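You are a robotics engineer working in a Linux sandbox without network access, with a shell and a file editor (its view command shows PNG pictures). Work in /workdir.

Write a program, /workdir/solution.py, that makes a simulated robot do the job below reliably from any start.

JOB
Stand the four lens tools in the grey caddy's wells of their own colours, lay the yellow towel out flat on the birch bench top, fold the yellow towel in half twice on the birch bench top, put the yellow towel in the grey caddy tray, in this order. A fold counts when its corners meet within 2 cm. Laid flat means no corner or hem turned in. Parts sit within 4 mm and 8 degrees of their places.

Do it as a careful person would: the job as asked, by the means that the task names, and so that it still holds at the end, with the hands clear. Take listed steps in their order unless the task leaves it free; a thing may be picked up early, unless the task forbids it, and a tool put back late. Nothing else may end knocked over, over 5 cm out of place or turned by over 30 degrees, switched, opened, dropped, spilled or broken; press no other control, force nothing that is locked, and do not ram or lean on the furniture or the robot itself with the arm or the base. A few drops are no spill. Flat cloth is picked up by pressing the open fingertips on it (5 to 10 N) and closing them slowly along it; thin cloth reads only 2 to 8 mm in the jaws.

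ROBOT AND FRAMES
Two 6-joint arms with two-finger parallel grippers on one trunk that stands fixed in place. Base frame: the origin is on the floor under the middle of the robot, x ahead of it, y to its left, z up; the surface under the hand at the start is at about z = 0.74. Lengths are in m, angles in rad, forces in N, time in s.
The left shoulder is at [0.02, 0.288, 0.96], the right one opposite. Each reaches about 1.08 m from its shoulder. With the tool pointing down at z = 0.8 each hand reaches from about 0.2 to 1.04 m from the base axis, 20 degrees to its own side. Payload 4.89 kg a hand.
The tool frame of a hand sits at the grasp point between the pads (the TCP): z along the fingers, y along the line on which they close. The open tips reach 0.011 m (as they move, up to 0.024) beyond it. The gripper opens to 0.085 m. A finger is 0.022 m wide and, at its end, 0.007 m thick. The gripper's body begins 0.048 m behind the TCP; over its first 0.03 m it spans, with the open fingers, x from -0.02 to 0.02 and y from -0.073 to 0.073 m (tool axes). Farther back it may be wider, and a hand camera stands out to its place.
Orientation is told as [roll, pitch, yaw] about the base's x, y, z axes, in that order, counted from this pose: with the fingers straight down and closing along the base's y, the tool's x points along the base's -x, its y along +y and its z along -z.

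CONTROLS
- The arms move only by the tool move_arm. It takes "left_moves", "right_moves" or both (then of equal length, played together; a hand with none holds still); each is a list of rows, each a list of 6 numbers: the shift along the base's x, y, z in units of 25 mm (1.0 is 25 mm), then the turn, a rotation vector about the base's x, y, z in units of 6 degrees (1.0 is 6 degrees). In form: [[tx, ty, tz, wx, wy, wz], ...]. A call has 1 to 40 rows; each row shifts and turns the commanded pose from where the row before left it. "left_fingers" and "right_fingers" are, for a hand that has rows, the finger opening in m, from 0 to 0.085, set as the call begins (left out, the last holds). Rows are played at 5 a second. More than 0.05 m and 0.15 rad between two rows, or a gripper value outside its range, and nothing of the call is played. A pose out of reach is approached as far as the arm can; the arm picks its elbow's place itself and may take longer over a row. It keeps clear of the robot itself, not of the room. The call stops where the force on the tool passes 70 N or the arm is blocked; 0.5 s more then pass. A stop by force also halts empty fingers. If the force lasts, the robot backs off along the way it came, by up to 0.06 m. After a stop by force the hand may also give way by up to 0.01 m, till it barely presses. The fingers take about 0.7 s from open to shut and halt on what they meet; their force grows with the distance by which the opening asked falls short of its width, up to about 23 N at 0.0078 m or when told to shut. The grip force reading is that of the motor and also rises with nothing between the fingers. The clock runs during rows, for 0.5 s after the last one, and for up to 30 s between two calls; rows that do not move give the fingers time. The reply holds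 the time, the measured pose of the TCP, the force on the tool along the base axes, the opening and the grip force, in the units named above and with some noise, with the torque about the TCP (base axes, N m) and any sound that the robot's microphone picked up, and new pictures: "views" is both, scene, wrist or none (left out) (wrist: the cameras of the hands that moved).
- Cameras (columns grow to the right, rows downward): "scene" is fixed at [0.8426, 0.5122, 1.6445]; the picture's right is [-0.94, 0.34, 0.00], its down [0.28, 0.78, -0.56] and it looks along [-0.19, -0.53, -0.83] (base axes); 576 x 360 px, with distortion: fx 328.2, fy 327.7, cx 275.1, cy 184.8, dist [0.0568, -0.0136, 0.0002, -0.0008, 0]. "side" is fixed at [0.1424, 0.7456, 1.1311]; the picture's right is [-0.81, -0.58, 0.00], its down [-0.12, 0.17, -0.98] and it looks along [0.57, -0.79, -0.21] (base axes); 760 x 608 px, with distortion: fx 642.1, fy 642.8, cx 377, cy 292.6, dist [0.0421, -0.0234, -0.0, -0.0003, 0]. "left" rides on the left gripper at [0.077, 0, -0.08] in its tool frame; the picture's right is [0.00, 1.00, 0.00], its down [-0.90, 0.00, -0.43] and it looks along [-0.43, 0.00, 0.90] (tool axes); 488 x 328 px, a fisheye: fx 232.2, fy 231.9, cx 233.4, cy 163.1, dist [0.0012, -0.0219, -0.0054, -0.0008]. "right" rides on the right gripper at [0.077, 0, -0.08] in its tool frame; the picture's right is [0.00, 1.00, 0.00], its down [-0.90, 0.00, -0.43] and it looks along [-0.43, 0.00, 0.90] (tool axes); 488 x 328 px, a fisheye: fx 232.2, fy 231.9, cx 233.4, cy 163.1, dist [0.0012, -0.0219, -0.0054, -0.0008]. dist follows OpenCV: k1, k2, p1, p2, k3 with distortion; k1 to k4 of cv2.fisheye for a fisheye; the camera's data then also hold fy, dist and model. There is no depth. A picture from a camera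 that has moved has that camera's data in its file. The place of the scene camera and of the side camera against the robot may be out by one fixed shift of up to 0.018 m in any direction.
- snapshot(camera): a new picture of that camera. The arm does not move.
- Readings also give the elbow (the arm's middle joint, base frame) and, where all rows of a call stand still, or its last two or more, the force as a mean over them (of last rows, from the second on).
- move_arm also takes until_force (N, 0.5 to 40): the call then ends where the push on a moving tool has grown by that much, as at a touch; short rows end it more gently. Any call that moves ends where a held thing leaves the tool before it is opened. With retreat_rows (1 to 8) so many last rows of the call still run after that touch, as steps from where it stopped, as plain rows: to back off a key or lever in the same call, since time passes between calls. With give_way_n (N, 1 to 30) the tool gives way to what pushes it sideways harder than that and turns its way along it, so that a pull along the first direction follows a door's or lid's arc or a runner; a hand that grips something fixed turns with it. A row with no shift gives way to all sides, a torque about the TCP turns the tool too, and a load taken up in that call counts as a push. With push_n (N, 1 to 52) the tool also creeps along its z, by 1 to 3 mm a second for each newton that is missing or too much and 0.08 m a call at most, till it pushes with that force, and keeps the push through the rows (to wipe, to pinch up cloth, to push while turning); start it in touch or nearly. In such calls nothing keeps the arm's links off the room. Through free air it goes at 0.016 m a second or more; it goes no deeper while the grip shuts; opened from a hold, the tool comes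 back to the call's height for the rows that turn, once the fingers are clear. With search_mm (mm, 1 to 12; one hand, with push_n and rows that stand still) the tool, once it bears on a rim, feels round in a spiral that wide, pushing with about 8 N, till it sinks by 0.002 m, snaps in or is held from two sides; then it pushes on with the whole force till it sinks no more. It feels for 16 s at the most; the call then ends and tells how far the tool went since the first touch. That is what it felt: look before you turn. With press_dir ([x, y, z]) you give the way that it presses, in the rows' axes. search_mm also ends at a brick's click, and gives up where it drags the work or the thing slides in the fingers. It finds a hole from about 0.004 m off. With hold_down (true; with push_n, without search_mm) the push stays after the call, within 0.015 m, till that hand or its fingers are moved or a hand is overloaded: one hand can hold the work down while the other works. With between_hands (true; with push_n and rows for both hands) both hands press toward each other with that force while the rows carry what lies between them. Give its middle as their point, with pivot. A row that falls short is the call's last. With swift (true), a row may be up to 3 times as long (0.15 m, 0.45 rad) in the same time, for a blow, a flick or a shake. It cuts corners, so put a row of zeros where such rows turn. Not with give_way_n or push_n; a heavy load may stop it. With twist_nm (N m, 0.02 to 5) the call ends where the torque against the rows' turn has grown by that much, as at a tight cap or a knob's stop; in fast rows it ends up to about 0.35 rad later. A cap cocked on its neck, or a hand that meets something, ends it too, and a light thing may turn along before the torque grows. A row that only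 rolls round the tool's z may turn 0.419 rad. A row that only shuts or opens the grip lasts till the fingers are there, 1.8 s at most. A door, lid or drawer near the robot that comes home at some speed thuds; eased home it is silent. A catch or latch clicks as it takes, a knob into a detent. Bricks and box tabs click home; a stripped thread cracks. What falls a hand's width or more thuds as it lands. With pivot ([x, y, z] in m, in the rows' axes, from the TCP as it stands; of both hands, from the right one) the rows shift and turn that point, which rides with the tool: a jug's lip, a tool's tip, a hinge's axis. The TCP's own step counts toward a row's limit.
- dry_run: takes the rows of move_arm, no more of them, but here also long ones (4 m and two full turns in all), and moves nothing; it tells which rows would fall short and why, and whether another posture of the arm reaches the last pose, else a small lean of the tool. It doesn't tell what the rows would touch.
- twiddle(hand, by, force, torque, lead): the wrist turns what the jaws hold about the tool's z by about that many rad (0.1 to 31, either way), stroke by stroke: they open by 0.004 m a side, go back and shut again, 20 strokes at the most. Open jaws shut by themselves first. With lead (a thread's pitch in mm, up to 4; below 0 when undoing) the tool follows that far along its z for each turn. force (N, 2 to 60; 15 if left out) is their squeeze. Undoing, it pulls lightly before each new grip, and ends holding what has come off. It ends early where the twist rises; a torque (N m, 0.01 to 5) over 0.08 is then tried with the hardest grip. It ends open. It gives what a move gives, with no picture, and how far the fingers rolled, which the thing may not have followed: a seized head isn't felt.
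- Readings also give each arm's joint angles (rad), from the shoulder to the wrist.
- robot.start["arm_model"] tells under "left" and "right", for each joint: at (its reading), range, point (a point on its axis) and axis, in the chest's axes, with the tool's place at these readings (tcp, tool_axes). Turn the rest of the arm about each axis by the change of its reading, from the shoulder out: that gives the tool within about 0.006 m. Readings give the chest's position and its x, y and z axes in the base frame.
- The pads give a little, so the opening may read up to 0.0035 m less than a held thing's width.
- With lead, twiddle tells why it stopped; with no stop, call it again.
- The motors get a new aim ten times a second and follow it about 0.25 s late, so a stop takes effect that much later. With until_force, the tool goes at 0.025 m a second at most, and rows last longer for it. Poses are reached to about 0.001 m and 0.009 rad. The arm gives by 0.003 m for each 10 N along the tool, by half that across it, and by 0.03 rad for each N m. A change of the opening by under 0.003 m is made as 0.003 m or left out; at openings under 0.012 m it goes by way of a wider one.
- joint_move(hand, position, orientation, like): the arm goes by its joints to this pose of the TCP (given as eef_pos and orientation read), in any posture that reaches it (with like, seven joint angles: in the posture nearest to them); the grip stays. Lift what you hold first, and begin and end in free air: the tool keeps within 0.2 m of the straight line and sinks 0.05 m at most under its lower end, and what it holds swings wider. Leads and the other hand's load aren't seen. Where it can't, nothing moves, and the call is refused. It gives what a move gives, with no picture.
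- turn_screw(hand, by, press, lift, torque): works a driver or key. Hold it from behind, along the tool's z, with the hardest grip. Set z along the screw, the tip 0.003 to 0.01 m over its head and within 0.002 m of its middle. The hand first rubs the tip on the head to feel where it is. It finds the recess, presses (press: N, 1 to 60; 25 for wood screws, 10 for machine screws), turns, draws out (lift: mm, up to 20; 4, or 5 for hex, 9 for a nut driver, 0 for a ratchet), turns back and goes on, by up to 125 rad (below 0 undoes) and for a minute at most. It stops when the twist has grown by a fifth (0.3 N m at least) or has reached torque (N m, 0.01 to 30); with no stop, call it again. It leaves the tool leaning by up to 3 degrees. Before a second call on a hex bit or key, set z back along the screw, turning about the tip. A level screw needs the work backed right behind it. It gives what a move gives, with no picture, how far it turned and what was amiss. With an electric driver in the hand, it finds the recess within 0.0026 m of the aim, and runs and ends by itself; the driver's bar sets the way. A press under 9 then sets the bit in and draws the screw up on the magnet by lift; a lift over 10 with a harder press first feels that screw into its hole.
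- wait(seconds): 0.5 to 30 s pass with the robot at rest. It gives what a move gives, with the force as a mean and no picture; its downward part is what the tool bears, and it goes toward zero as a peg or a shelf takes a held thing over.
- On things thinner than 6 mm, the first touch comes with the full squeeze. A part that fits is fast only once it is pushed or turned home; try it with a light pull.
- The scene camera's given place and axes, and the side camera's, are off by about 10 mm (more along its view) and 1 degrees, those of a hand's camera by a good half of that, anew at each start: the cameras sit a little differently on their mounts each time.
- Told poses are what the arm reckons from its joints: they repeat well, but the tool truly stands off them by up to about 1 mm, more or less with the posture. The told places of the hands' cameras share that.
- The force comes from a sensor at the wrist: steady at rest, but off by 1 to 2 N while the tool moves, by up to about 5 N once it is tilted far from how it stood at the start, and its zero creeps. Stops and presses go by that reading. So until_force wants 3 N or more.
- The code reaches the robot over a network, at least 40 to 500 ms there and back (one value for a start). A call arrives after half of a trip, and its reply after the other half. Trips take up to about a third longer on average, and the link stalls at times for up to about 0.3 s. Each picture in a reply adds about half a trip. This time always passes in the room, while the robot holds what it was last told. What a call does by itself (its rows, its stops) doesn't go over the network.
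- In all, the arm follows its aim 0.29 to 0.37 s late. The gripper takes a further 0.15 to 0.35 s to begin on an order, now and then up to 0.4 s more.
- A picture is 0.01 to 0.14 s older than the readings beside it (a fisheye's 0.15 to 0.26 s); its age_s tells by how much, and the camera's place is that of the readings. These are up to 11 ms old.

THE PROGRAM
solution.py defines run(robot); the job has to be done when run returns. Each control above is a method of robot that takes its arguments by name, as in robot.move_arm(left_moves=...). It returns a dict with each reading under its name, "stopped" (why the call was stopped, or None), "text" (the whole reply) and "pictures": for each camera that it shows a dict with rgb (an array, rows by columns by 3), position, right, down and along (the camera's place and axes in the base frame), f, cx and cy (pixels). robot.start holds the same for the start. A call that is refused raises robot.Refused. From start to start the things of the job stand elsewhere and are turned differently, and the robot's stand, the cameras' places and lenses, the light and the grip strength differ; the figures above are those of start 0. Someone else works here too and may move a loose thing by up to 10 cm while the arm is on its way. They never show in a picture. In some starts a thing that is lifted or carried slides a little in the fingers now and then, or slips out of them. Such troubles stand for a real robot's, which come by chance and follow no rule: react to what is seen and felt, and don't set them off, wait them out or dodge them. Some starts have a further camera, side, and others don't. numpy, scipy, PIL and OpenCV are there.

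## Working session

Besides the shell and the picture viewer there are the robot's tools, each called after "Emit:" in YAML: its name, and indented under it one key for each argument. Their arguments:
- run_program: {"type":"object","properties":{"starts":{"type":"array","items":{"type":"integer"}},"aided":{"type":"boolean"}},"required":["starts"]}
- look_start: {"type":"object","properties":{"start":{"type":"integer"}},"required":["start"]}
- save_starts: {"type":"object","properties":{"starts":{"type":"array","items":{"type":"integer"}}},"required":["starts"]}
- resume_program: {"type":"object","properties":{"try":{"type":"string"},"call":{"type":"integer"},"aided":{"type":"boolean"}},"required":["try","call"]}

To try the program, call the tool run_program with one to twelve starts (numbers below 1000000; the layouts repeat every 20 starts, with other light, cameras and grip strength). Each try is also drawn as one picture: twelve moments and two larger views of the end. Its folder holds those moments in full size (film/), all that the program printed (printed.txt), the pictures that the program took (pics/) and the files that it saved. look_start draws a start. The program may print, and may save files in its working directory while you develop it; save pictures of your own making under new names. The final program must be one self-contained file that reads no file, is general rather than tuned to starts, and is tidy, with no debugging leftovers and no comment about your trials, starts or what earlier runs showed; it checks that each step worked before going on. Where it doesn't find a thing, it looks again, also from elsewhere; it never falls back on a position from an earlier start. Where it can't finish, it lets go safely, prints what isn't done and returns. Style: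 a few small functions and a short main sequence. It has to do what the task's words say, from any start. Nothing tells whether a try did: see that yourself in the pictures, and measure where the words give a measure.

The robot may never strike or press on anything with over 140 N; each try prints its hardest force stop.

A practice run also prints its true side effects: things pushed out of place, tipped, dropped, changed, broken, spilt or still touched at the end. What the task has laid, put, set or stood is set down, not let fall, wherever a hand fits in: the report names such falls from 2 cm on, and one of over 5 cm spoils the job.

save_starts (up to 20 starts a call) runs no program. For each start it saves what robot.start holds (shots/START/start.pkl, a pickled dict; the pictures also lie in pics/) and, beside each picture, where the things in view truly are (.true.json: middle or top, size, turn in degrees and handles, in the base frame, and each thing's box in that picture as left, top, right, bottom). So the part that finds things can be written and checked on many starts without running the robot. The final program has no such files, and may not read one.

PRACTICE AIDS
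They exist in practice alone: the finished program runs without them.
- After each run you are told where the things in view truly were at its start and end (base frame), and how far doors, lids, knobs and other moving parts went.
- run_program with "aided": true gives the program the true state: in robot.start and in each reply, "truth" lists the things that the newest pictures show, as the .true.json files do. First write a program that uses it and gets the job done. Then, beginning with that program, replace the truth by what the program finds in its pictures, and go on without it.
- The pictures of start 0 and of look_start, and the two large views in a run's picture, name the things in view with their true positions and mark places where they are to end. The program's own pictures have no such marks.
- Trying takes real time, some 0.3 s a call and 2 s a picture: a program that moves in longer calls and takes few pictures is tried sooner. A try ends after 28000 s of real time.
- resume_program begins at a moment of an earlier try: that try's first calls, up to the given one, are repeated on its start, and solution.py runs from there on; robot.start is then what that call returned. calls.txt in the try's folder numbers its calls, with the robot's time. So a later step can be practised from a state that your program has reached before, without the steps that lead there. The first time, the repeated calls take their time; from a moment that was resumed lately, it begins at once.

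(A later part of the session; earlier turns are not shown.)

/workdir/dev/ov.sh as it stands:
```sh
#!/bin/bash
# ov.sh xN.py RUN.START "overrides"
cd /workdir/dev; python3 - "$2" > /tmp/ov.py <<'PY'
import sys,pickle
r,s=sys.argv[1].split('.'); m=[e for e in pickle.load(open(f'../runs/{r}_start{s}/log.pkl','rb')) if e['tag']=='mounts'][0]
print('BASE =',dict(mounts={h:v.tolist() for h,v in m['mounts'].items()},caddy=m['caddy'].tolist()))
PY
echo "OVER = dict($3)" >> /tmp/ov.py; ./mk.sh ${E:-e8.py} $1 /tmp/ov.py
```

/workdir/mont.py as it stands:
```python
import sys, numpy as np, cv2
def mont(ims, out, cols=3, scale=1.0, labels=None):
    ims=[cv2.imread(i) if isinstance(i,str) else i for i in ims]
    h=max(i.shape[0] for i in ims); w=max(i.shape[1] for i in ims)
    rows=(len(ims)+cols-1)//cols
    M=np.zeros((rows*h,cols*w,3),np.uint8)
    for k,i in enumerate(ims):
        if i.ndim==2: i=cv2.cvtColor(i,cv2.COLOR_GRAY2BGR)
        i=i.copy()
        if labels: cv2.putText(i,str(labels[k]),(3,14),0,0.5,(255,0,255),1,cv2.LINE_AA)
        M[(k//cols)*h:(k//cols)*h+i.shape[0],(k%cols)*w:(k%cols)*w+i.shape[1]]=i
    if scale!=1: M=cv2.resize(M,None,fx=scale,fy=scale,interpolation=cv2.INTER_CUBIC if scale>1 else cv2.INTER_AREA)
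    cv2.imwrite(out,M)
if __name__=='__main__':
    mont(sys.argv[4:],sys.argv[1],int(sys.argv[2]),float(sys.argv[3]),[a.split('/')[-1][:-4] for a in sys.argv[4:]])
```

```bash
cd /workdir/dev; cat p4_cloth.py; cat e8.py; cat x8.py; cat dbg.py
```

```text
# ---------------------------------------------------------------- seeing the towel

def aim(hand, target, distance):
    """A pose from which the camera sees the bench round a point, clear of the fingers."""
    for pitch in range(12, -50, -3):
        rotation = turn([0, 1, 0], pitch) @ upright()
        position = above(target, 0) - rotation @ (CAMERA + distance * unit([-0.22, 0, 1]))
        if in_reach(hand, position, rotation):
            break
    return position, rotation


def overview(rig, xy, distance):
    """The left camera's view of the bench round a point, with the right hand out of the way."""
    aside = above([xy[0] - 0.15, min(xy[1] - 0.38, -0.25)], 0.28), upright()
    rig.move({"left": [aim("left", xy, distance)], "right": [aside]}, rest=2, views="wrist", fingers=0.085)
    return rig.view("left")


def bare(view, points):
    """Whether nothing but wood or the towel shows at these points."""
    return sample(view.clear, view.project(points))


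def work_spot(view, bench):
    """The middle of the bare patch beside the caddy, nearest the robot, that best takes the spread towel."""
    grid = np.stack(np.meshgrid(*[np.arange(-0.4, 0.4, 0.005)] * 2, indexing="ij"), axis=-1) + bench.spot
    free = bare(view, above(grid, 0)).astype(np.float32)
    free[abs(grid - bench.tray()[0] + [0.03, 0]).max(axis=2) < 0.12] = 0
    tight, wide = (cv2.blur(free, size, borderType=cv2.BORDER_CONSTANT) for size in ((71, 77), (101, 77)))
    score = tight + 0.2 * cv2.blur(wide, (21, 1)) - 0.3 * grid[..., 0]
    return grid[np.unravel_index(score.argmax(), score.shape)]


def front_edge(view, xy):
    """The x of the bench's front edge on the near side of a point."""
    grid = np.stack(np.meshgrid(np.arange(-0.3, 0, 0.0005), np.linspace(-0.25, 0.25, 41)), axis=-1) + xy
    rgb = sample(view.rgb, view.project(above(grid, 0)))
    warmth = (rgb[..., 0] - rgb[..., 2]).clip(0, 0.5)
    return np.median([grid[0, 10 + np.correlate(row, np.repeat([-1, 1], 10)).argmax(), 0] for row in warmth])


def towel_outline(view, height=0.003):
    """The towel's outline at this height: points 2 mm apart, anticlockwise, or None."""
    rgb = cv2.resize(view.rgb, None, fx=3, fy=3, interpolation=cv2.INTER_LINEAR)
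    mask = cv2.morphologyEx(colour_mask(rgb, "yellow"), cv2.MORPH_CLOSE, np.ones((5, 5)))
    contour = max(cv2.findContours(mask, cv2.RETR_EXTERNAL, cv2.CHAIN_APPROX_NONE)[0], key=cv2.contourArea, default=[])
    if len(contour) < 200:
        return None
    points = view.hit((contour[::3, 0] - 1) / 3, height)
    if cv2.contourArea(points.astype(np.float32), True) < 0:
        points = points[::-1]
    points = np.vstack([points, points[:1]])
    length = np.r_[0, np.cumsum(np.linalg.norm(np.diff(points, axis=0), axis=1))]
    return np.column_stack([np.interp(np.arange(0, length[-1], 0.002), length, p) for p in points.T])


def find_towel(rig, xy, distance):
    """A view centred on the towel, sought first round xy, and its outline."""
    for offset in ((0, 0), (0, -0.25), (0, 0.25), (0.15, 0)):
        view = overview(rig, xy + offset, distance if offset == (0, 0) else 0.55)
        outline = towel_outline(view)
        if outline is not None and np.linalg.norm(middle(outline) - xy - offset) > 0.08:
            view = overview(rig, middle(outline), distance)
            outline = towel_outline(view)
        if outline is not None:
            return view, outline
    raise GiveUp("the towel was not found")


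def middle(outline):
    return (outline.max(axis=0) + outline.min(axis=0)) / 2


def cover(outline):
    """The share of the spread towel's area that the outline holds."""
    return cv2.contourArea(outline.astype(np.float32)) / TOWEL ** 2


Vertex = collections.namedtuple("Vertex", "xy angle outward")


def vertices(outline):
    """The outline's outward corners."""
    ahead, behind = (heading((np.roll(outline, k, axis=0) - outline).T) for k in (-16, 16))
    angles = (behind - ahead) % 360
    sharpest = np.min([np.roll(angles, k) for k in range(-12, 13)], axis=0)
    return [Vertex(outline[i], angles[i], ahead[i] + angles[i] / 2 + 180)
            for i in np.flatnonzero((angles == sharpest) & (angles < 150))]


def quadrangle(outline, yaw=0):
    """Where four straight edges fitted to the outline meet: far left, far right, near right, near left along yaw."""
    box = cv2.boxPoints(cv2.minAreaRect(outline.astype(np.float32)))
    box = box[np.argsort((yaw + 90 - heading((box - box.mean(axis=0)).T)) % 360)]
    ends, lines = [np.linalg.norm(outline - corner, axis=1).argmin() for corner in box], []
    for start, end in zip(np.roll(ends, -1), ends):
        edge = np.roll(outline, -start, axis=0)[:max((end - start) % len(outline), 8)]
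        edge = edge[len(edge) // 8:-(len(edge) // 8)]
        normal = np.linalg.svd(edge - edge.mean(axis=0))[2][1]
        lines.append([*normal, -normal @ edge.mean(axis=0)])
    meets = np.cross(np.roll(lines, 1, axis=0), lines)
    return meets[:, :2] / (meets[:, 2:] + 1e-12)


def measure(outline, yaw=0):
    """The lengths of the far, right, near and left edge, and how far the outline falls short of each corner."""
    corners = quadrangle(outline, yaw)
    return (np.linalg.norm(corners - np.roll(corners, -1, axis=0), axis=1),
            np.linalg.norm(outline - corners[:, None], axis=2).min(axis=1))


def is_flat(outline):
    sides, gaps = measure(outline)
    return cover(outline) > 0.96 and sides.min() > 0.97 * TOWEL and gaps.max() < 0.011


# ---------------------------------------------------------------- pinching the towel

Pinch = collections.namedtuple("Pinch", "cost xy rotation outward opening force edge splay")


def tip_pose(xy, height, rotation):
    """The pose that has the fingertips at this height over xy."""
    return above(xy, height + 0.011 * abs(rotation[2, 0]) + 0.012 * abs(rotation[2, 1])) - 0.024 * rotation[:, 2], rotation


def splayed(yaw, splay):
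    """The hand turned by yaw, its wrist leaning toward the camera's side."""
    return turn([*direction(yaw + 90), 0], -splay) @ upright(yaw)


def level_grip(hand, xy, yaw, splay=0):
    """The turn of the hand, nearest that splay, that reaches xy with both fingertips on the bench, or None."""
    for lean in sorted(range(-32, 33, 4), key=lambda lean: abs(lean - splay)):
        if -172 < yaw * SIDE[hand] < 130 and in_reach(hand, *tip_pose(xy, 0.03, splayed(yaw, lean))):
            return splayed(yaw, lean)
    return None


def carry_pose(hand, xy, height, yaw, outward=None, splay=0):
    rotation = level_grip(hand, xy, yaw, splay) if height < 0.05 else None
    if rotation is None:
        rotation = leaned(hand, above(xy, height + 0.03), splayed(yaw, splay), outward)[1]
    return tip_pose(xy, height, rotation)


def pinch_at(hand, outline, xy, yaw, outward, opening, force=7, splay=0):
    """The pinch that closes on xy with the hand turned so, or None where it is out of reach."""
    rotation, distances = level_grip(hand, xy, yaw, splay), np.linalg.norm(outline - xy, axis=1)
    if rotation is None:
        return None
    cost = 0.002 * np.degrees(np.arccos(-rotation[2, 2].clip(-1, 1))) + 0.00003 * abs(yaw)
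    return Pinch(cost, xy, rotation, outward, opening, force, outline[distances < 0.06], splay)


def has_room(pinch, view, bench):
    points = hand_points(pinch.opening + 0.006) @ pinch.rotation.T + tip_pose(pinch.xy, 0, pinch.rotation)[0]
    return bare(view, above(points[points[:, 2] < TABLE + 0.015], 0)).all() and clearance(points, bench.places()) > 0.008


def hem_pinches(hand, view, outline, vertex, bench):
    """Ways to pinch beside a vertex, closing along one of its two edges so that its tip stays uncreased."""
    found = []
    for sense, flip in itertools.product((1, -1), (90, -90)):
        outward = vertex.outward + sense * min(vertex.angle, 110) / 2
        xy = vertex.xy - P("along") * direction(outward) - sense * P("inset") * direction(outward - 90)
        pinch = pinch_at(hand, outline, xy, wrap(outward + flip), outward, P("opening"))
        if pinch and has_room(pinch, view, bench):
            found.append(pinch._replace(rotation=turn([*direction(outward + 90), 0], 2) @ pinch.rotation))
    return found


def follow_edge(view, pinch):
    """The pinch, moved with the cloth's edge as a close picture shows it, or None if the edge is gone."""
    steps = np.roll(pinch.edge, -2, axis=0) - np.roll(pinch.edge, 2, axis=0)
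    good = np.linalg.norm(steps, axis=1) < 0.01
    points = above(pinch.edge[good], 0.003)
    normals = view.project(points + 0.3 * np.cross(above(steps[good], -TABLE), [0, 0, 1])) - view.project(points)
    mask = cv2.GaussianBlur(view.mask("yellow"), (0, 0), 2)
    stay = 1 - 200 * np.linspace(-0.012, 0.012, 25) ** 2
    shift, share = slide(view, mask, points, normals, 0.012, 0.001, lambda d: d * np.outer(stay, stay).reshape(-1, 1))
    dbg("   edge", shift, share)  #D
    return pinch._replace(xy=pinch.xy + shift, edge=pinch.edge + shift) if share > 0.1 else None


def squeeze(rig, plans, again):
    """Press the open fingertips on the cloth and close them; return the pinches that hold nothing."""
    hands, press = list(plans), dict(rows=3, push_n=max(p.force for p in plans.values()), press_dir=[0, 0, -1])
    settle = dict(press, rows=7)
    rig.move({h: [tip_pose(p.xy, 0.006, p.rotation)] for h, p in plans.items()}, step=0.01, until_force=12, views="wrist")
    if again:
        rig.grip(hands, None, **settle)
        rig.grip(hands, P("mid"), **press)
        rig.shift(hands, [0, 0, 0.008], views="wrist")
        rig.grip(hands, again, views="wrist")
    rig.grip(hands, None, **settle)
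    rig.grip(hands, PARAMS.get("shut", 0.0), **press)
    rig.shift(hands, [0, 0, 0.012], step=0.012, views="wrist")
    return {h: p for h, p in plans.items() if not rig.holding(h)}


def take(rig, plans, again=None):
    """Pinch the cloth as planned; return the pinches made, or None with the hands open and clear."""
    path = {h: [leaned(h, above(p.xy, 0.17), p.rotation), tip_pose(p.xy, 0.05, p.rotation)] for h, p in plans.items()}
    made = {}
    for attempt in range(3):
        if not rig.move(path, fingers={h: p.opening for h, p in plans.items()}, rest=2, views="wrist"):
            break
        plans = {h: follow_edge(rig.view(h), p) or (p if attempt else None) for h, p in plans.items()}
        if None in plans.values():
            break
        made.update(plans)
        keep("pinch", plans=dict(plans), params=dict(PARAMS), attempt=attempt)  #D
        missed = squeeze(rig, plans, again)
        dbg("PINCH", attempt, *["%s o%.3f w%.4f/%.0f" % (h, p.opening, rig.width(h), rig.state[h + "_gripper_force"]) for h, p in plans.items()])  #D
        if not missed:
            return made
        plans = {h: p._replace(opening=min(p.opening + 0.014, 0.084), xy=p.xy - 0.007 * direction(p.outward))
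                 for h, p in missed.items()}
        path = {h: [tip_pose(p.xy, 0.05, p.rotation)] for h, p in plans.items()}
    return let_go(rig, list(made or plans))


def carry(rig, poses, **options):
    """Move the hands on to their poses, also when the cloth slips out of one of them."""
    for _ in range(3):
        if rig.move({h: [pose] for h, pose in poses.items()}, **options) or "left the tool" not in (rig.state["stopped"] or ""):
            break


def let_go(rig, hands, strokes=None, opening=0.04, **options):
    """Open the hands and lift them; with strokes, smooth the pinched cloth down on the way."""
    if strokes:
        rig.move({h: [(rig.pose(h)[0] + [*strokes[h], 0], rig.pose(h)[1])] for h in hands}, step=0.01, fingers=opening, views="wrist", **options)
    else:
        rig.grip(hands, opening)
    rig.move({h: [leaned(h, above(rig.pose(h)[0], max(TRAVEL, rig.pose(h)[0][2] - TABLE)), rig.pose(h)[1])] for h in hands}, views="wrist")


class Pair:
    """Both hands, carrying the towel stretched between two pinches."""

    def __init__(self, rig, pinches):
        self.rig, self.pinches = rig, pinches
        chord = pinches["left"].xy - pinches["right"].xy
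        self.start, self.half = pinches["right"].xy + chord / 2, np.linalg.norm(chord) / 2
        self.skew = wrap(heading(chord) - 90)
        self.yaws = {h: wrap(yaw_of(p.rotation) - self.skew, -20 * SIDE[h]) for h, p in pinches.items()}

    def poses(self, xy, height, skew=0, lean=0):
        poses = {h: carry_pose(h, xy + SIDE[h] * self.half * direction(90 + skew), height,
                               self.yaws[h] + skew, [1, 0], p.splay) for h, p in self.pinches.items()}
        if lean:
            poses["right"] = tip_pose(xy - self.half * direction(90 + skew), height, turn([*direction(90 + skew), 0], lean) @ upright(self.yaws["right"] + skew))
        return poses

    def go(self, xy, height, skew=0, lean=0, **options):
        """Carry the towel there; tell whether both hands still hold it."""
        carry(self.rig, self.poses(xy, height, skew, lean), **options)
        return all(self.rig.holding(h) for h in BOTH)

    def stretch(self):
        poses = {h: self.rig.pose(h) for h in BOTH}
        self.rig.move({h: [(p + [0, SIDE[h] * (0.21 - self.half), 0], r)] for h, (p, r) in poses.items()},
                      step=0.005, until_force=3, views="both")
        self.half += (self.rig.pose("left")[0] - self.rig.pose("right")[0] - poses["left"][0] + poses["right"][0])[1] / 2 - 0.003


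# ---------------------------------------------------------------- spreading the towel

def choose_pair(view, outline, bench, rng):
    """A pinch for each hand at the two vertices most like the ends of one hem, best on the far side."""
    tips = vertices(outline)
    ways = {(h, i): hem_pinches(h, view, outline, v, bench) for h in BOTH for i, v in enumerate(tips)}
    weight = 0.3 if cover(outline) > 0.4 else 0.08
    costs = [0.0015 * min(abs(v.angle - 88), 40 if v.angle < 88 else 90) - weight * v.xy[0] + 0.015 * rng.random() for v in tips]
    options = []
    for (i, p), (j, q) in itertools.permutations(enumerate(tips), 2):
        length, skew = np.linalg.norm(p.xy - q.xy), wrap(heading(p.xy - q.xy) - 90)
        if length > 0.15 and abs(skew) < 100:
            aside = (outline - q.xy) @ direction(skew)
            cost = costs[i] + costs[j] + 0.6 * abs(length - TOWEL) + 0.6 * min(aside.max(), -aside.min()) + 0.0002 * abs(skew)
            options += [(cost + sum(c.cost + 0.001 * abs(wrap(c.outward - skew - 90 * side)) for c, side in ((a, 1), (b, -1))), {"left": a, "right": b})
                        for a in ways["left", i] for b in ways["right", j]]
    for _, plans in sorted(options, key=lambda option: option[0]):
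        carried = Pair(None, plans).poses(bench.spot, 0.16)
        if (arms_apart({h: tip_pose(p.xy, 0, p.rotation) for h, p in plans.items()}) and arms_apart(carried)
                and all(-150 < SIDE[h] * yaw_of(rotation) < 120 for h, (_, rotation) in carried.items())):
            return plans
    return None


def lay_down(rig, hand, spot):
    """Hang the towel from one hand and lay it lengthwise on the work spot."""
< truncated lines 298-326 >
... two points, draw it taut and lay it down toward the robot."""
    pair.half -= 0.005
    if pair.go((pair.start + spot) / 2, 0.16, pair.skew / 2) and pair.go(spot - [0.03, 0], 0.35):
        pair.stretch()
        far = spot + [next((x for x in np.arange(0.23, 0, -0.01)
                            if all(r[2, 2] < -0.52 for _, r in pair.poses(spot + [x, 0], 0.33).values())), 0), 0]
        dbg("   way", -1, "run-up", far - spot, "half", pair.half)  #D
        if all(map(rig.holding, BOTH)) and pair.go(far, 0.33, rest=2) and pair.go(far, P("low")):
            pair.go(spot - [0.11, 0], 0.03, step=0.03)
            pair.go(spot - [P("end"), 0], P("height"), step=0.02, views="wrist")
            return let_go(rig, BOTH, {h: [-P("wipe"), 0.01 * SIDE[h]] for h in BOTH}, P("release"))
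    holders = [h for h in BOTH if rig.holding(h)]
    return lay_down(rig, holders[0], spot) if holders else let_go(rig, BOTH)


def drag(rig, starts, ends):
    """Press the towel with both hands' fingertips and slide it over the bench."""
    turns = {h: level_grip(h, max(starts[h], ends[h], key=lambda xy: xy[0]), 0) for h in BOTH}
    if any(rotation is None for rotation in turns.values()):
        return
    press = dict(push_n=P("drag"), press_dir=[0, 0, -1])
    rig.move({h: [tip_pose(starts[h], 0.05, turns[h])] for h in BOTH}, fingers=P("pad"))
    rig.move({h: [tip_pose(starts[h], 0.005, turns[h])] for h in BOTH}, step=0.012, until_force=12, views="wrist")
    rig.grip(BOTH, None, rows=3, **press)
    rig.move({h: [(rig.pose(h)[0] + [*(ends[h] - starts[h]), 0], turns[h])] for h in BOTH}, step=0.012, views="wrist", **press)
    rig.shift(BOTH, [0, 0, 0.08], step=0.02, views="wrist")


def smooth(rig, bench, outline):
    """Slide the near hem off the bench so that it hangs open, and draw it back over the edge."""
    front, corners = bench.spot[0] - 0.19, quadrangle(outline)
    travel = min(corners[2:, 0].mean() + 0.07, corners[:2, 0].mean() - 0.7 * TOWEL) - front
    starts = {h: np.array([front + 0.02 + travel, 0]) for h in BOTH}
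    for hand, far, near in (("left", *corners[[0, 3]]), ("right", *corners[[1, 2]])):
        starts[hand][1] = np.interp(starts[hand][0], *np.array([near, far]).T) - 0.04 * SIDE[hand]
    drag(rig, starts, {h: np.array([front + 0.02, bench.spot[1] + SIDE[h] * (starts["left"] - starts["right"])[1] / 2 + SIDE[h] * P("spread")]) for h in BOTH})
    outline = find_towel(rig, bench.spot - [0.05, 0], 0.45)[1]
    keep("plan", outline=outline, plans={})  #D
    corners = dict(zip(BOTH, quadrangle(outline)))
    inset = {h: np.array([0.014, 0.03 * SIDE[h]]) for h in BOTH}
    drag(rig, {h: corners[h] - inset[h] for h in BOTH}, {h: bench.spot + [0.15, SIDE[h] * TOWEL / 2] - inset[h] for h in BOTH})


def spread_towel(rig, bench, rng):
    """Drape and smooth the towel until it lies flat; return its outline."""
    smoothed, misses = 0, 0
    for _ in range(ROUNDS):
        shuffle_params()  #D
        view, outline = find_towel(rig, bench.spot, 0.52)
        bench.spot = work_spot(view, bench)
        bench.front = bench.front or front_edge(view, bench.spot)
        dbg("ROUND cover %.2f" % cover(outline), is_flat(outline), *measure(outline), bench.spot - bench.caddy[:2], PARAMS)  #D
        keep("round", outline=outline, params=dict(PARAMS), way=-1)  #D
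        placed = np.linalg.norm(middle(outline) - bench.spot) < 0.07
        if is_flat(outline) and placed and smoothed:
            keep("plan", outline=outline, plans={})  #D
            return outline
        check_time(rig)  #D
        sides, gaps = measure(outline)
        if placed and smoothed < 1 and cover(outline) > 0.7 and abs(sides[0] / TOWEL - 1) < 0.06 and gaps[:2].max() < 0.012:
            keep("plan", outline=outline, plans={})  #D
            smooth(rig, bench, outline)
            smoothed += 1
            continue
        plans = choose_pair(view, outline, bench, rng) if misses < 3 else None
        if plans is None:
            shake_out(rig, view, outline, bench, rng)
            smoothed, misses = 0, 0
            continue
        keep("plan", outline=outline, plans=plans)  #D
        if pinches := take(rig, plans):
            smoothed, misses = 0, 0
            drape(rig, Pair(rig, pinches), bench.spot)
        else:
            misses += 1
    raise GiveUp("the towel could not be laid flat")


# ---------------------------------------------------------------- folding the towel

def see_fold(rig, xy, stage):
    _, outline = find_towel(rig, xy, 0.4)
    sides, gaps = measure(outline)
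    dbg("FOLD%d" % stage, sides, gaps, spread(rig, stage), [0], PARAMS)  #D
    keep("fold", stage=stage, outline=outline, params=dict(PARAMS))  #D
    return outline if abs(sides / TOWEL - ([0.5, 1 / stage] * 2)).max() < 0.08 else None


def fold_once(rig, bench, outline):
    """Lift the towel by both ends of its middle line and lay it down doubled, one end out over the bench's edge."""
    corners = quadrangle(outline)
    ends = {"left": corners[[0, 3]].mean(axis=0), "right": corners[[1, 2]].mean(axis=0)}
    across = heading(ends["left"] - ends["right"])
    plans = {h: pinch_at(h, outline, ends[h] - SIDE[h] * P("inset1") * direction(across), across,
                         across - 90 + 90 * SIDE[h], P("opening1"), P("force1")) for h in BOTH}
    pinches = None not in plans.values() and take(rig, plans)
    if not pinches:
        return None
    pair = Pair(rig, pinches)
    goal = np.array([bench.front + TOWEL / 2 - P("overhang1"), bench.spot[1] - 0.09])
    pair.go(pair.start, 0.17, pair.skew, step=0.02, views="wrist")
    pair.go(goal + [0.02, 0.15], 0.17, -45, step=0.03, lean=15)
    for short, height in ((0.24, 0.152), (0.15, 0.127), (0.09, 0.097), (0.04, 0.04), (0, P("drop1"))):
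        pair.go(goal + [0, short], height, -90, step=0.02, views="wrist", lean=25)
    rig.grip(BOTH, P("release1"), views="wrist")
    rig.move({h: [(p + [0, 0, 0.04] - 0.04 * r[:, 2], r)] for h in BOTH for p, r in [rig.pose(h)]}, step=0.025, views="wrist")
    return see_fold(rig, goal + [0, 0.06], 1)


def slanted(hand, slant, splay):
    return turn([0, 1, 0], -slant) @ splayed(-90 * SIDE[hand], splay)


def take_at_edge(rig, front, places, turns):
    """Bring each hand's lower finger up under the cloth that stands out over the bench's edge, and close."""
    def poses(*stations):
        return {h: [(above([front - short, places[h]], height) - r @ [0, -0.04 * np.sign(r[2, 1]), 0.0135], r)
                    for short, height in stations] for h, r in turns.items()}

    rig.move(poses((0.07, 0.12), (0.06, 0)), fingers=0.08, views="wrist")
    rig.move(poses((P("short"), -0.036)), step=0.01, until_force=5, views="both")
    rig.move(poses((P("short"), 0.008)), step=0.01, views="both")
    rig.grip(list(turns), 0.0, views="both")
    return all(map(rig.holding, turns))


def fold_again(rig, bench, outline):
    """Take the doubled towel's near corners by their faces and lay them on its far corners."""
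    corners = quadrangle(outline)
    near, far = ({h: corners[i] - [0, SIDE[h] * P("inset2")] for h, i in zip(BOTH, ends)} for ends in ((3, 2), (0, 1)))
    if not take_at_edge(rig, bench.front, {h: near[h][1] for h in BOTH}, {h: slanted(h, P("slant"), 16) for h in BOTH}):
        return let_go(rig, BOTH)
    def poses(angle, radius, slant):
        x, z = radius * direction(angle)
        return {h: tip_pose((near[h] + far[h]) / 2 + x * unit(far[h] - near[h]), z - 0.012, slanted(h, slant, 16)) for h in BOTH}
    for angle, slant in ((150, 50), (120, 40), (90, 20), (60, 0), (35, -10), (18, -20), (P("angle2"), P("slant2"))):
        carry(rig, poses(angle, P("radius"), slant), step=0.015, views="wrist")
    rig.grip(BOTH, P("release2"), views="wrist")
    rig.move({h: [(p + [0.01, 0, 0.04] - 0.04 * r[:, 2], r)] for h in BOTH for p, r in [rig.pose(h)]}, step=0.025, views="wrist")
    return see_fold(rig, corners[:2].mean(axis=0) - [0.08, 0], 2)


def push_to_edge(rig, bench, outline):
    """Push the folded towel from behind until its crease stands out over the bench's front edge."""
    corners = quadrangle(outline)
    back, travel = corners[:2].mean(axis=0) + [0.011, 0], corners[2:, 0].mean() - bench.front + P("overhang")
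    rig.move({"left": [tip_pose(back + [0.008, 0], 0.05, upright())]}, fingers=0.07)
    rig.move({"left": [tip_pose(back + [0.008, 0], -0.012, upright())]}, step=0.01, until_force=4, views="wrist")
    rig.shift(["left"], [-0.008 - travel, 0, 0], step=0.008, push_n=3, press_dir=[0, 0, -1], views="wrist")
    rig.shift(["left"], [0.008, 0, 0.002])
    park(rig, "left")
    return np.array([bench.front, corners[2:, 1].mean()])


def put_in_tray(rig, bench, outline):
    """Hang the folded towel from its last crease and draw it over the rim into the tray."""
    xy = push_to_edge(rig, bench, outline)
    if not take_at_edge(rig, bench.front, {"right": xy[1]}, {"right": slanted("left", P("slant"), 0)}):
        return False
    width = rig.width("right")  #D
    tray, yaw = bench.tray()
    left = direction(yaw + 90)
    carry(rig, {"right": carry_pose("right", xy + [0.07, 0], 0.17, -90)}, step=0.02, views="both")
    for short, height in ((0.25, 0.16), (0.17, 0.13), (0.11, 0.09), (0.04, 0.05), (0, P("drop3"))):
        carry(rig, {"right": carry_pose("right", tray + (short - 0.06) * left, height, yaw)}, step=0.02, views="wrist")
    rig.grip(["right"], P("release3"), views="wrist")
    rig.shift(["right"], [0, 0, 0.12], step=0.025)
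    outline = towel_outline(rig.look("right", aim("right", tray, 0.33), fingers=0.085), 0.008)
    dbg("TRAY", *measure(outline), middle(outline) - tray, spread(rig, 2), [width], PARAMS)  #D
    keep("fold", stage=3, outline=outline, params=dict(PARAMS))  #D
    return True


ROUNDS, LIMIT = 24, 380
PARAMS = {}
CHOICES = dict(sweep=(0.2,), wipe=(0.02,), height=(0.004,), release=(0.06,), along=(0.025,), inset=(0.012,), opening=(0.056,), low=(0.27, 0.32), end=(0.15,), drag=(5,), pad=(0.02,), over=(0.07,), spread=(0.005,), level=(0.003,), frame=(15,),
               inset1=(0.018,), opening1=(0.045,), force1=(7,), drop1=(0.008,), release1=(0.025,), overhang1=(0.028,), short=(0.008,),
               inset2=(0.017,), radius=(0.133,), angle2=(7,), slant2=(-25,), release2=(0.03,),
               overhang=(0.028,), slant=(50,), drop3=(0.018,), release3=(0.04,))
def P(name):
    return PARAMS[name]
def shuffle_params():
    PARAMS.update({k: v[RNG.integers(len(v))] for k, v in CHOICES.items()})
def check_time(rig):
    if rig.state["t"] > LIMIT: raise GiveUp("time")
def spread(rig, folds):
    t = rig.robot.truth.get("yellow towel")
    if not t: return None
    c = np.array(t["own_corners"]); d = sorted(round(1000 * np.linalg.norm(a - b)) for a, b in itertools.combinations(c, 2))
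    return "TRUE", (d[:2] if folds == 1 else d), t["top_z"]
def finish(rig, bench, outline):
    outline = fold_once(rig, bench, outline)
    outline = outline if outline is None else fold_again(rig, bench, outline)
    return outline is not None and put_in_tray(rig, bench, outline)
def run(robot):
    global RNG
    RNG = np.random.default_rng(int(1e4 * abs(sum(robot.start["left_eef_pos"]) + 7 * sum(robot.start["right_eef_pos"]))) + SEED)
    shuffle_params()
    rig, rng = Rig(robot), np.random.default_rng(0)
    try:
        bench = survey(rig)
        stow_tools(rig, bench)
        keep("mounts", mounts=rig.mounts, caddy=bench.caddy)
        while True:
            check_time(rig)
            if finish(rig, bench, spread_towel(rig, bench, rng)):
                break
    except GiveUp as e:
        dbg("GIVEUP", e)
SEED = 2
def run(robot):
    global RNG, LIMIT
    RNG = np.random.default_rng(1); LIMIT = 2000
    try:
        lines = open("/workdir/dev/queue.txt").read().strip().split("\n"); open("/workdir/dev/queue.txt", "w").write("\n".join(lines[1:]))
        OVER.update(eval("dict(%s)" % lines[0]))
    except Exception as e: dbg("REPORT no queue", e)
    dbg("REPORT", _time.strftime("%X"), OVER)
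    shuffle_params(); PARAMS.update(OVER)
    rig, rng = Rig(robot), np.random.default_rng(0)
    rig.mounts = {h: np.array(m) for h, m in BASE["mounts"].items()}
    bench = Bench(np.array(BASE["caddy"])); bench.stowed = set(TOOLS); bench.spot = bench.caddy[:2] + [0.05, 0.37]
    keep("mounts", mounts=rig.mounts, caddy=bench.caddy)
    view, outline = find_towel(rig, bench.spot, 0.45)
    bench.front = front_edge(view, bench.spot); dbg("REPORT front", bench.front - bench.caddy[0])
    keep("plan", outline=outline, plans={})
    if OVER.get("stage", 1) <= 1: outline = fold_once(rig, bench, outline)
    if outline is not None and OVER.get("stage", 1) <= 2: outline = fold_again(rig, bench, outline)
    if outline is not None and OVER.get("last", 3) == 3: put_in_tray(rig, bench, outline)


import pickle as _pickle, time as _time, traceback as _tb
_LOG = []
_F = open("dbg.txt", "w")
def dbg(*a):
    print(*[np.round(x, 4).tolist() if isinstance(x, (np.ndarray, np.floating)) else x for x in a], file=_F, flush=True)
def truth(st, name):
    return next((t for t in st.get("truth") or [] if t["name"] == name), None)
def keep(tag, **kw):
    if "plans" in kw: kw["plans"] = {h: p._asdict() for h, p in kw["plans"].items()}
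    _LOG.append(dict(tag=tag, **kw))
class _Spy:
    def __init__(s, robot):
        s._r = robot; s.start = robot.start; s.Refused = robot.Refused; s.n = 0; s.t0 = _time.time(); s.truth = {}
        s._see(robot.start)
    def _see(s, st):
        for t in st.get("truth") or []: s.truth[t["name"]] = t
    def __getattr__(s, name):
        def call(**kw):
            s.n += 1
            st = getattr(s._r, name)(**kw); s._see(st)
            if "t" in st:
                hs = [h for h in SIDE if h + "_moves" in kw]
                opts = {k: (round(v, 4) if isinstance(v, float) else v) for k, v in kw.items() if not k.endswith("_moves") and v != "none"}
                extra = [l[:110] for l in st["text"].split("\n") if not l.startswith(("left_", "right_", "chest", "t:")) and "allow a turn" not in l]
                dbg("#%d t=%.1f r=%.0f" % (s.n, st["t"], _time.time() - s.t0), len(kw.get(hs[0] + "_moves")) if hs else name, *["%s %s %s F%s w%.4f/%.0f" % (h[0].upper(), st[h + "_eef_pos"], np.degrees(st[h + "_orientation"]).round().astype(int).tolist(), st[h + "_ft_force"], st[h + "_gripper_width"], st[h + "_gripper_force"]) for h in hs], opts, *extra)
            if st.get("pictures"):
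                _LOG.append(dict(tag="pic", n=s.n, st=st))
                t = truth(st, "yellow towel")
                if t and getattr(s, "last", None) != t["own_corners"]:
                    s.last = t["own_corners"]; dbg("      towel", t["own_corners"], t["top_z"], t["lies_open"])
            return st
        return call
_run = run
def run(robot):
    try:
        _run(_Spy(robot))
    except Exception:
        dbg(_tb.format_exc()); raise
    finally:
        _pickle.dump(_LOG, open("log.pkl", "wb"))
```

```bash
cd /workdir/dev; sed -n 292,332p p4_cloth.py; cat fl.py seq.py st.py folds.py; ./ov.sh x8.py 021.8 "stage=1"; echo "" > queue.txt
```

```text
            return plans
    return None


def lay_down(rig, hand, spot):
    """Hang the towel from one hand and lay it lengthwise on the work spot."""
    other = BOTH[hand == "left"]
    park(rig, other)
    here, rotation = rig.pose(hand)
    for xy, height in ((here, 0.38), (spot + [0.05, 0.02 * SIDE[hand]], 0.38), (spot - [0.1, 0], 0.03)):
        carry(rig, {hand: carry_pose(hand, xy, height, yaw_of(rotation))})
    let_go(rig, [hand])


def shake_out(rig, view, outline, bench, rng):
    """Bring the towel to the work spot with one hand, by a tip of it or else by its middle."""
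    ways = [(way.cost + 0.0005 * v.angle, h, way) for v in vertices(outline) for h in BOTH
            for way in hem_pinches(h, view, outline, v, bench)]
    centre = max(outline[::8] * 0.3 + 0.7 * middle(outline),
                 key=lambda xy: cv2.pointPolygonTest(outline.astype(np.float32), tuple(xy), True))
    for hand, yaw in itertools.product(BOTH, range(-90, 91, 30)):
        way = pinch_at(hand, outline, centre, yaw, yaw, 0.06)
        if way and clearance(hand_points(0.06) @ way.rotation.T + above(centre, 0.024), bench.places()) > 0.008:
            ways.append((way.cost + 0.1, hand, way))
    if not ways:
        raise GiveUp("the towel lies out of reach")
    _, hand, way = min(ways, key=lambda option: option[0] + 0.05 * rng.random())
    keep("plan", outline=outline, plans={hand: way})  #D
    park(rig, BOTH[hand == "left"])
    if take(rig, {hand: way}):
        lay_down(rig, hand, bench.spot)


def drape(rig, pair, spot):
    """Lift the towel by two points, draw it taut and lay it down toward the robot."""
    pair.half -= 0.005
    if pair.go((pair.start + spot) / 2, 0.16, pair.skew / 2) and pair.go(spot - [0.03, 0], 0.35):
        pair.stretch()
        far = spot + [next((x for x in np.arange(0.23, 0, -0.01)
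                            if all(r[2, 2] < -0.52 for _, r in pair.poses(spot + [x, 0], 0.33).values())), 0), 0]
        dbg("   way", -1, "run-up", far - spot, "half", pair.half)  #D
import sys,re,glob,ast,numpy as np
r=sys.argv[1]; f=glob.glob('../runs/%s_start%s/dbg.txt'%tuple((r.split('.')+['*'])[:2]))[0]
lo,hi=(int(a) for a in sys.argv[2].split('-')) if len(sys.argv)>2 else (0,9999); n=0
for l in open(f):
    l=l.rstrip()
    if l.startswith('#'):
        n=int(l.split()[0][1:])
        if not lo<=n<=hi: continue
        hs=re.findall(r'([LR]) (\[[^\]]*\]) (\[[^\]]*\]) F(\[[^\]]*\]) w([\d.]+)/(\d+)',l)
        tail=l.split('}',1)[1][:90] if '}' in l else ''
        print('\n#%d'%n,*['%s %d,%d,%d w%d/%s'%(h,*np.round(1000*(np.array(ast.literal_eval(p))-[0,0,0.764])),round(1e4*float(w)),g) for h,p,o,F,w,g in hs],tail,end='')
    elif not lo<=n<=hi: continue
    elif l.startswith('      towel'):
        c=np.array(ast.literal_eval(re.search(r'\[\[.*\]\]',l)[0]))-[0,0,0.74]; print('  |',' '.join('%d,%d,%d'%tuple(np.round(1000*x)) for x in c),end='')
    elif l.startswith(('FOLD','TRAY','GIVE','ROUND','Trace')): print('\n'+l.split('{')[0],end='')
import sys,pickle; sys.path.insert(0,'..')
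from mont import *
# seq.py cols scale RUN.START:cams:n1-n2 (whole pictures)
ims=[];lab=[]
for a in sys.argv[3:]:
    run,cam,ns=a.split(':'); ns=[int(n) for n in ns.split(',')] if '-' not in ns else range(int(ns.split('-')[0]),int(ns.split('-')[1])+1)
    r,s=run.split('.')
    for e in pickle.load(open(f'../runs/{r}_start{s}/log.pkl','rb')):
        if e['tag']=='pic' and e['n'] in ns:
            for c in cam.split(','):
                if c in e['st']['pictures']:
                    im=e['st']['pictures'][c]['rgb'][...,::-1][20:328,60:420]
                    im=(255*(im/255.)**0.8).astype(np.uint8)
                    ims.append(cv2.resize(im,None,fx=float(sys.argv[2]),fy=float(sys.argv[2]),interpolation=cv2.INTER_CUBIC)); lab.append(f"{s} #{e['n']} {c[0]}")
mont(ims,'/tmp/a.png',int(sys.argv[1]),1,lab)
import sys,glob,re,ast
keys=sys.argv[2].split(',') if len(sys.argv)>2 else []
for d in sorted(glob.glob('../runs/%s_start*'%sys.argv[1]),key=lambda r:int(r.split('start')[-1])):
    out=''; t=0
    for l in open(d+'/dbg.txt'):
        if l.startswith('#'): t=l.split()[1][2:-2]
        mm=lambda s:' '.join('%d'%round(1000*x) for x in ast.literal_eval(s))
        P=ast.literal_eval(l[l.index('{'):]) if l.startswith(('FOLD','TRAY')) and '{' in l else {}
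        if l.startswith('pick'): out+=' '+l.split()[1][0]
        elif l.startswith('   touch'): out+='.'
        elif l.startswith('   feet'): out+=' feet(%s)'%mm(l[8:].replace('nan','9'))
        elif l.startswith('ROUND'): out+=' %s%s'%(l.split()[2],'*' if 'True' in l else '')
        elif l.startswith('   way'): out+=' D'
        elif l.startswith('PINCH') and 'w0.000' in l: out+=' miss'
        elif l.startswith(('FOLD','TRAY')):
            a=re.findall(r'\[[^\[\]]*\]',l.split('{')[0]); tr=re.search(r"\('TRUE'.*?\)",l)
            out+='\n     %s t=%s sides %s gaps %s %s %s %s\n    '%(l.split()[0],t,mm(a[0]),mm(a[1]),tr[0][9:-1] if tr else None,mm(a[-1]),{k:P[k] for k in keys if k[-1]==l[4:5].replace(' ','3')})
        elif l.startswith(('GIVE','Trace')): out+=' '+l.strip()
    print(d.split('start')[-1]+':',re.sub(r'\n\s*\n','\n',out).rstrip())
import sys; a=sys.argv; sys.argv=['x']
exec(open('rounds.py').read().split("if __name__")[0])
runs=sorted(glob.glob('../runs/%s_start*'%a[1]),key=lambda r:int(r.split('start')[-1]))
if len(a)>2 and a[2]!='-': runs=[r for r in runs if r.split('start')[-1] in a[2].split(',')]
ims=[];labs=[]
for run in runs:
    L=pickle.load(open(run+'/log.pkl','rb')); m=[e for e in L if e['tag']=='mounts']
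    if not m: continue
    m=m[0]; last=None; flat=None
    for e in L:
        if e['tag']=='pic': last=e
        if e['tag']=='plan' and not e['plans']: flat=(last,e)
        if e['tag']=='fold':
            for l,x in ([flat] if e['stage']==1 and flat else [])+[(last,e)]:
                h='left' if 'left' in l['st']['pictures'] and x.get('stage')!=3 else 'right'
                if h not in l['st']['pictures']: h='left'
                v=View(l['st']['pictures'][h],m['mounts'][h]); o=x['outline']; half=0.19 if x.get('stage',0)<2 else 0.125
                im,f=topdown(v,(o.max(0)+o.min(0))/2,half,half/190); im=(255*(im/255.)**0.85).astype(np.uint8); t=towel(l['st'])
                if t:
                    for k,p in enumerate(t['own_corners']): cv2.circle(im,f(p),3,[(0,0,255),(255,0,0),(0,128,0),(0,0,0)][k],1)
                ims.append(im); labs.append('%s #%d'%(run.split('start')[-1],l['n']))
mont(ims,'/tmp/a.png',int(a[3]) if len(a)>3 else 4,float(a[4]) if len(a)>4 else 1,labs)
```

Emit:
resume_program:
  try: "021_start8"
  call: 135
  aided: true

```text
start 8: the program ran to its end; ended at 427 s after 22 calls; force stops 0; side effects: none; picture: runs/035_start8/film.png
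truly, at the start (base frame, m): blue spray bottle middle [0.616, -0.183, 0.787], turned 16.0 degrees; red blower middle [0.58, 0.147, 0.796], turned 15.0 degrees; green swab tube middle [0.636, -0.287, 0.78], turned -158.0 degrees; orange brush middle [0.598, -0.082, 0.781], turned -56.0 degrees; yellow towel middle [0.769, 0.212, 0.759], its own corners [[0.795, 0.225, 0.745], [0.88, 0.221, 0.757], [0.708, 0.121, 0.741], [0.648, 0.191, 0.741]], 26% lying open; birch bench top top [0.902, 0.35, 0.74], turned -90.0 degrees; grey caddy tray top [0.845, -0.15, 0.744], turned -90.0 degrees; grey caddy middle [0.817, -0.15, 0.753], turned -90.0 degrees; teal t-shirt middle [0.792, 0.563, 0.784], its own corners (two of the hem, then the upper outer ends) [[0.698, 0.555, 0.743], [0.802, 0.581, 0.742], [0.711, 0.434, 0.752], [0.723, 0.622, 0.741]], the middle of its top edge [0.902, 0.531, 0.745], 12% lying open
truly, at the end (base frame, m): blue spray bottle middle [0.704, -0.067, 0.791], turned 16.0 degrees; red blower middle [0.705, -0.127, 0.8], turned -30.0 degrees; green swab tube middle [0.642, -0.171, 0.753], turned -147.0 degrees; orange brush middle [0.704, -0.237, 0.785], turned -63.0 degrees; yellow towel middle [0.694, 0.194, 0.743], its own corners [[0.86, 0.256, 0.747], [0.842, 0.269, 0.741], [0.592, 0.257, 0.746], [0.554, 0.278, 0.751]], 50% lying open; birch bench top top [0.902, 0.35, 0.74], turned -90.0 degrees; grey caddy tray top [0.845, -0.15, 0.744], turned -90.0 degrees; teal t-shirt middle [0.792, 0.563, 0.784], its own corners (two of the hem, then the upper outer ends) [[0.698, 0.555, 0.743], [0.802, 0.581, 0.742], [0.711, 0.434, 0.752], [0.723, 0.622, 0.741]], the middle of its top edge [0.902, 0.531, 0.745], 12% lying open; grey caddy middle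 [0.817, -0.15, 0.753], turned -90.0 degrees
```

```bash
cd /workdir/dev; python3 fl.py 035; echo; grep -v '^#' ../runs/035_start8/dbg.txt | grep -v towel | cut -c1-250; ls ../runs/035_start8/
```

```text
#1 L 790,219,333 w853/0 R 603,-250,256 w853/0   | 965,329,1 652,346,1 632,34,3 942,40,1
#2 L 808,322,51 w451/0 R 789,48,50 w451/0 
#3 L 810,320,6 w451/0 R 783,43,6 w451/0 
#4 L 810,320,-1 w456/1 R 783,44,-1 w456/1 
#5 L 811,320,2 w24/14 R 783,44,2 w32/6 
#6 L 810,320,10 w24/14 R 782,44,9 w27/4   | 950,334,1 672,347,1 655,31,4 929,32,1
#7 L 810,320,170 w24/14 R 782,44,170 w27/4   | 816,348,30 805,333,26 760,25,45 788,43,16
#8 L 806,378,170 w24/15 R 614,177,172 w27/5 
#9 L 826,369,153 w24/15 R 550,359,154 w27/4   | 854,356,15 838,369,10 532,406,35 548,378,2
#10 L 827,279,127 w24/14 R 550,269,131 w27/4   | 850,329,8 834,334,1 527,320,16 546,326,8
#11 L 827,220,96 w24/14 R 549,208,100 w27/4   | 852,295,6 835,305,1 524,285,4 548,305,8
#12 L 826,169,41 w24/14 R 550,159,43 w27/4   | 855,286,6 838,297,3 524,278,0 546,302,6
#13 L 827,129,8 w27/14 R 549,118,10 w27/4   | 861,254,6 843,267,2 527,254,0 549,278,8
#14 L 827,129,8 w248/0 R 549,118,11 w248/0   | 860,256,7 842,269,1 530,255,-10 550,278,8
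#15 L 827,129,87 w248/0 R 549,101,87 w248/0 
#16 L 744,189,282 w853/0 R 539,-249,256 w853/0 
FOLD1 [0.1559, 0.3134, 0.1607, 0.3174] [0.0073, 0.0029, 0.0048, 0.0076] ('TRUE', [23, 35], 0.756) [0] 
#17 L 516,270,15 w805/0 R 517,136,14 w799/0 
#18 L 568,270,-21 w805/0 R 568,136,-21 w799/0 
#19 L 567,270,23 w805/0 R 568,136,23 w799/0   | 860,256,7 842,269,1 531,250,23 560,275,21
#20 L 567,270,23 w0/27 R 568,136,23 w24/35   | 860,256,7 842,269,1 593,256,6 557,278,14
#21 L 567,270,23 w400/0 R 568,136,23 w405/0 
#22 L 568,270,136 w400/0 R 568,136,136 w405/0   | 860,256,7 842,269,1 592,257,6 554,278,11
REPORT 17:05:34 {'stage': 1}
REPORT front -0.143
   edge [0.002, -0.002] 0.7135592881793636
   edge [-0.007, -0.004] 0.7968042305807189
PINCH 0 left o0.045 w0.0024/14 right o0.045 w0.0027/4
FOLD1 [0.1559, 0.3134, 0.1607, 0.3174] [0.0073, 0.0029, 0.0048, 0.0076] ('TRUE', [23, 35], 0.756) [0] {'sweep': 0.2, 'wipe': 0.02, 'height': 0.004, 'release': 0.06, 'along': 0.025, 'inset': 0.012, 'opening': 0.056, 'low': 0.27, 'end': 0.15, 'drag': 5
calls.txt
dbg.txt
film
film.png
log.pkl
pics
printed.txt
solution.py
```

View /workdir/runs/035_start8/film.png

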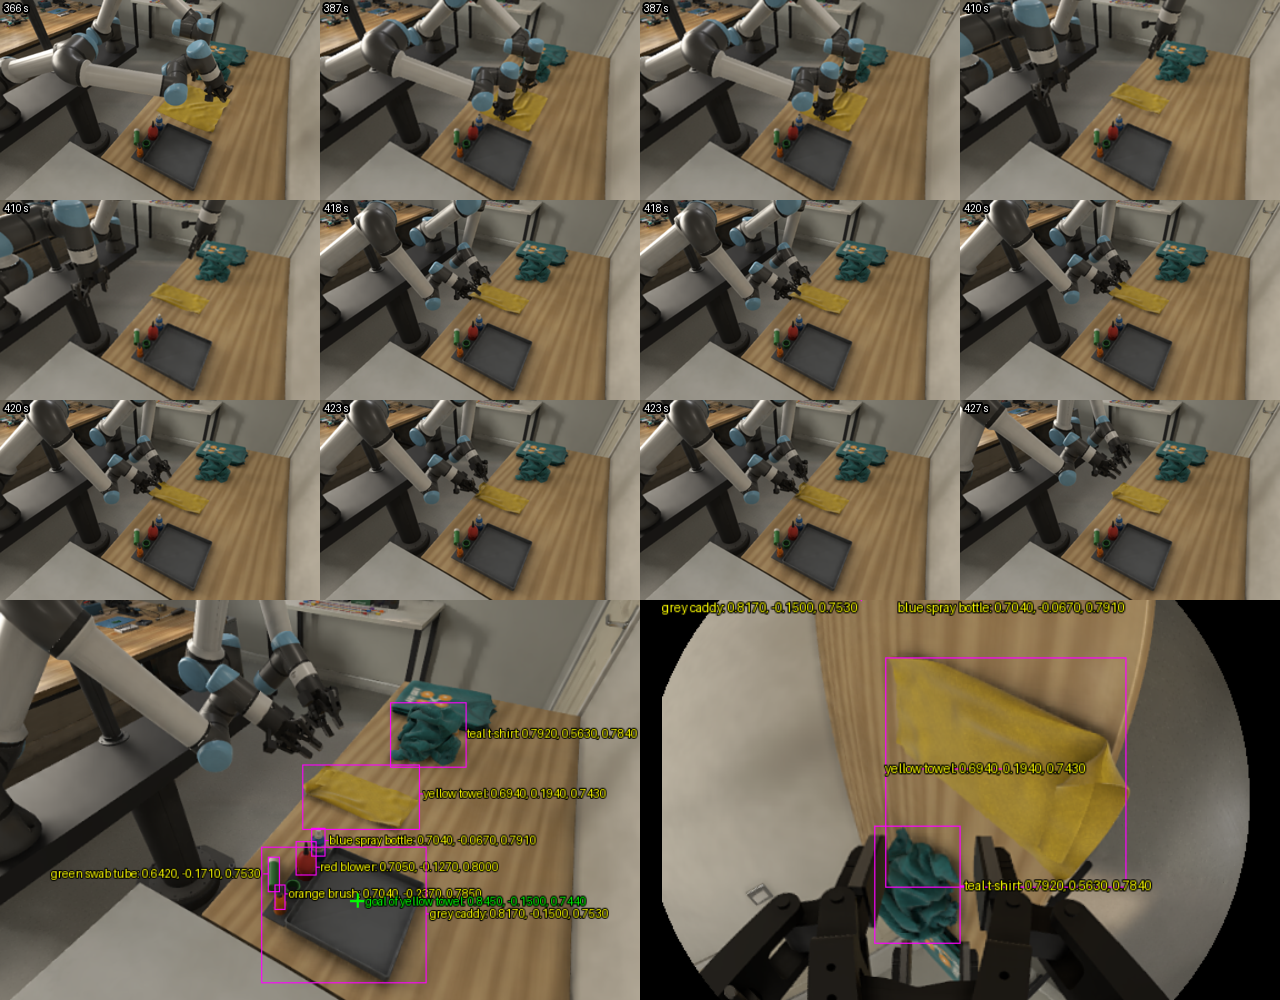

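```bash
cd /workdir/dev; python3 seq.py 4 1.0 035.8:left,right:16,17,18,19,20; grep -E '^#(1[5-9]|2[0-2])' ../runs/035_start8/dbg.txt | cut -c1-330
```

```text
#15 t=407.1 r=101 4 L [0.8268, 0.1292, 0.8512] [0, 0, 2] F[-0.1, -0.3, -0.2] w0.0248/0 R [0.5494, 0.1009, 0.851] [25, -1, 2] F[0.7, 0.6, -1.6] w0.0248/0 {'views': 'wrist'}
#16 t=410.3 r=105 11 L [0.7443, 0.189, 1.0463] [0, 12, -1] F[-0.5, -0.1, 0.1] w0.0853/0 R [0.5388, -0.2492, 1.0202] [0, 0, 0] F[0.4, 0.2, -0.1] w0.0853/0 {'views': 'wrist', 'left_fingers': 0.085, 'right_fingers': 0.085}
#17 t=414.8 r=111 17 L [0.5158, 0.2697, 0.7792] [51, -10, -102] F[-0.8, 0.9, -0.3] w0.0805/0 R [0.5169, 0.1357, 0.7781] [-51, -10, 102] F[0.2, 1.9, -1.0] w0.0799/0 {'views': 'wrist', 'left_fingers': 0.08, 'right_fingers': 0.08}
#18 t=418.3 r=116 7 L [0.5684, 0.27, 0.7427] [51, -10, -102] F[-1.2, 0.2, 0.2] w0.0805/0 R [0.5678, 0.1358, 0.7433] [-51, -11, 102] F[-0.4, 2.4, -0.9] w0.0799/0 {'views': 'both', 'until_force': 5}
#19 t=420.4 r=122 5 L [0.5674, 0.2697, 0.7869] [51, -10, -103] F[-1.0, 0.6, 0.1] w0.0805/0 R [0.5677, 0.1359, 0.7869] [-51, -10, 103] F[0.1, 1.5, -1.2] w0.0799/0 {'views': 'both'}
#20 t=422.9 r=131 1 L [0.5674, 0.2697, 0.7869] [51, -10, -103] F[-1.2, 0.4, 0.0] w0.0000/27 R [0.5677, 0.1359, 0.7866] [-51, -10, 103] F[-0.1, 1.8, -1.5] w0.0024/35 {'views': 'both', 'left_fingers': 0.0, 'right_fingers': 0.0}
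#21 t=424.9 r=137 1 L [0.5674, 0.2697, 0.7869] [51, -10, -103] F[-0.9, 0.6, -0.2] w0.0400/0 R [0.5677, 0.1359, 0.7867] [-51, -10, 103] F[0.1, 1.7, -1.4] w0.0405/0 {'left_fingers': 0.04, 'right_fingers': 0.04}
#22 t=426.3 r=142 3 L [0.5679, 0.2697, 0.9002] [51, -10, -103] F[-1.0, 1.0, -0.4] w0.0400/0 R [0.5675, 0.1356, 0.9002] [-51, -10, 103] F[-0.1, 1.8, -0.6] w0.0405/0 {'views': 'wrist'}
```

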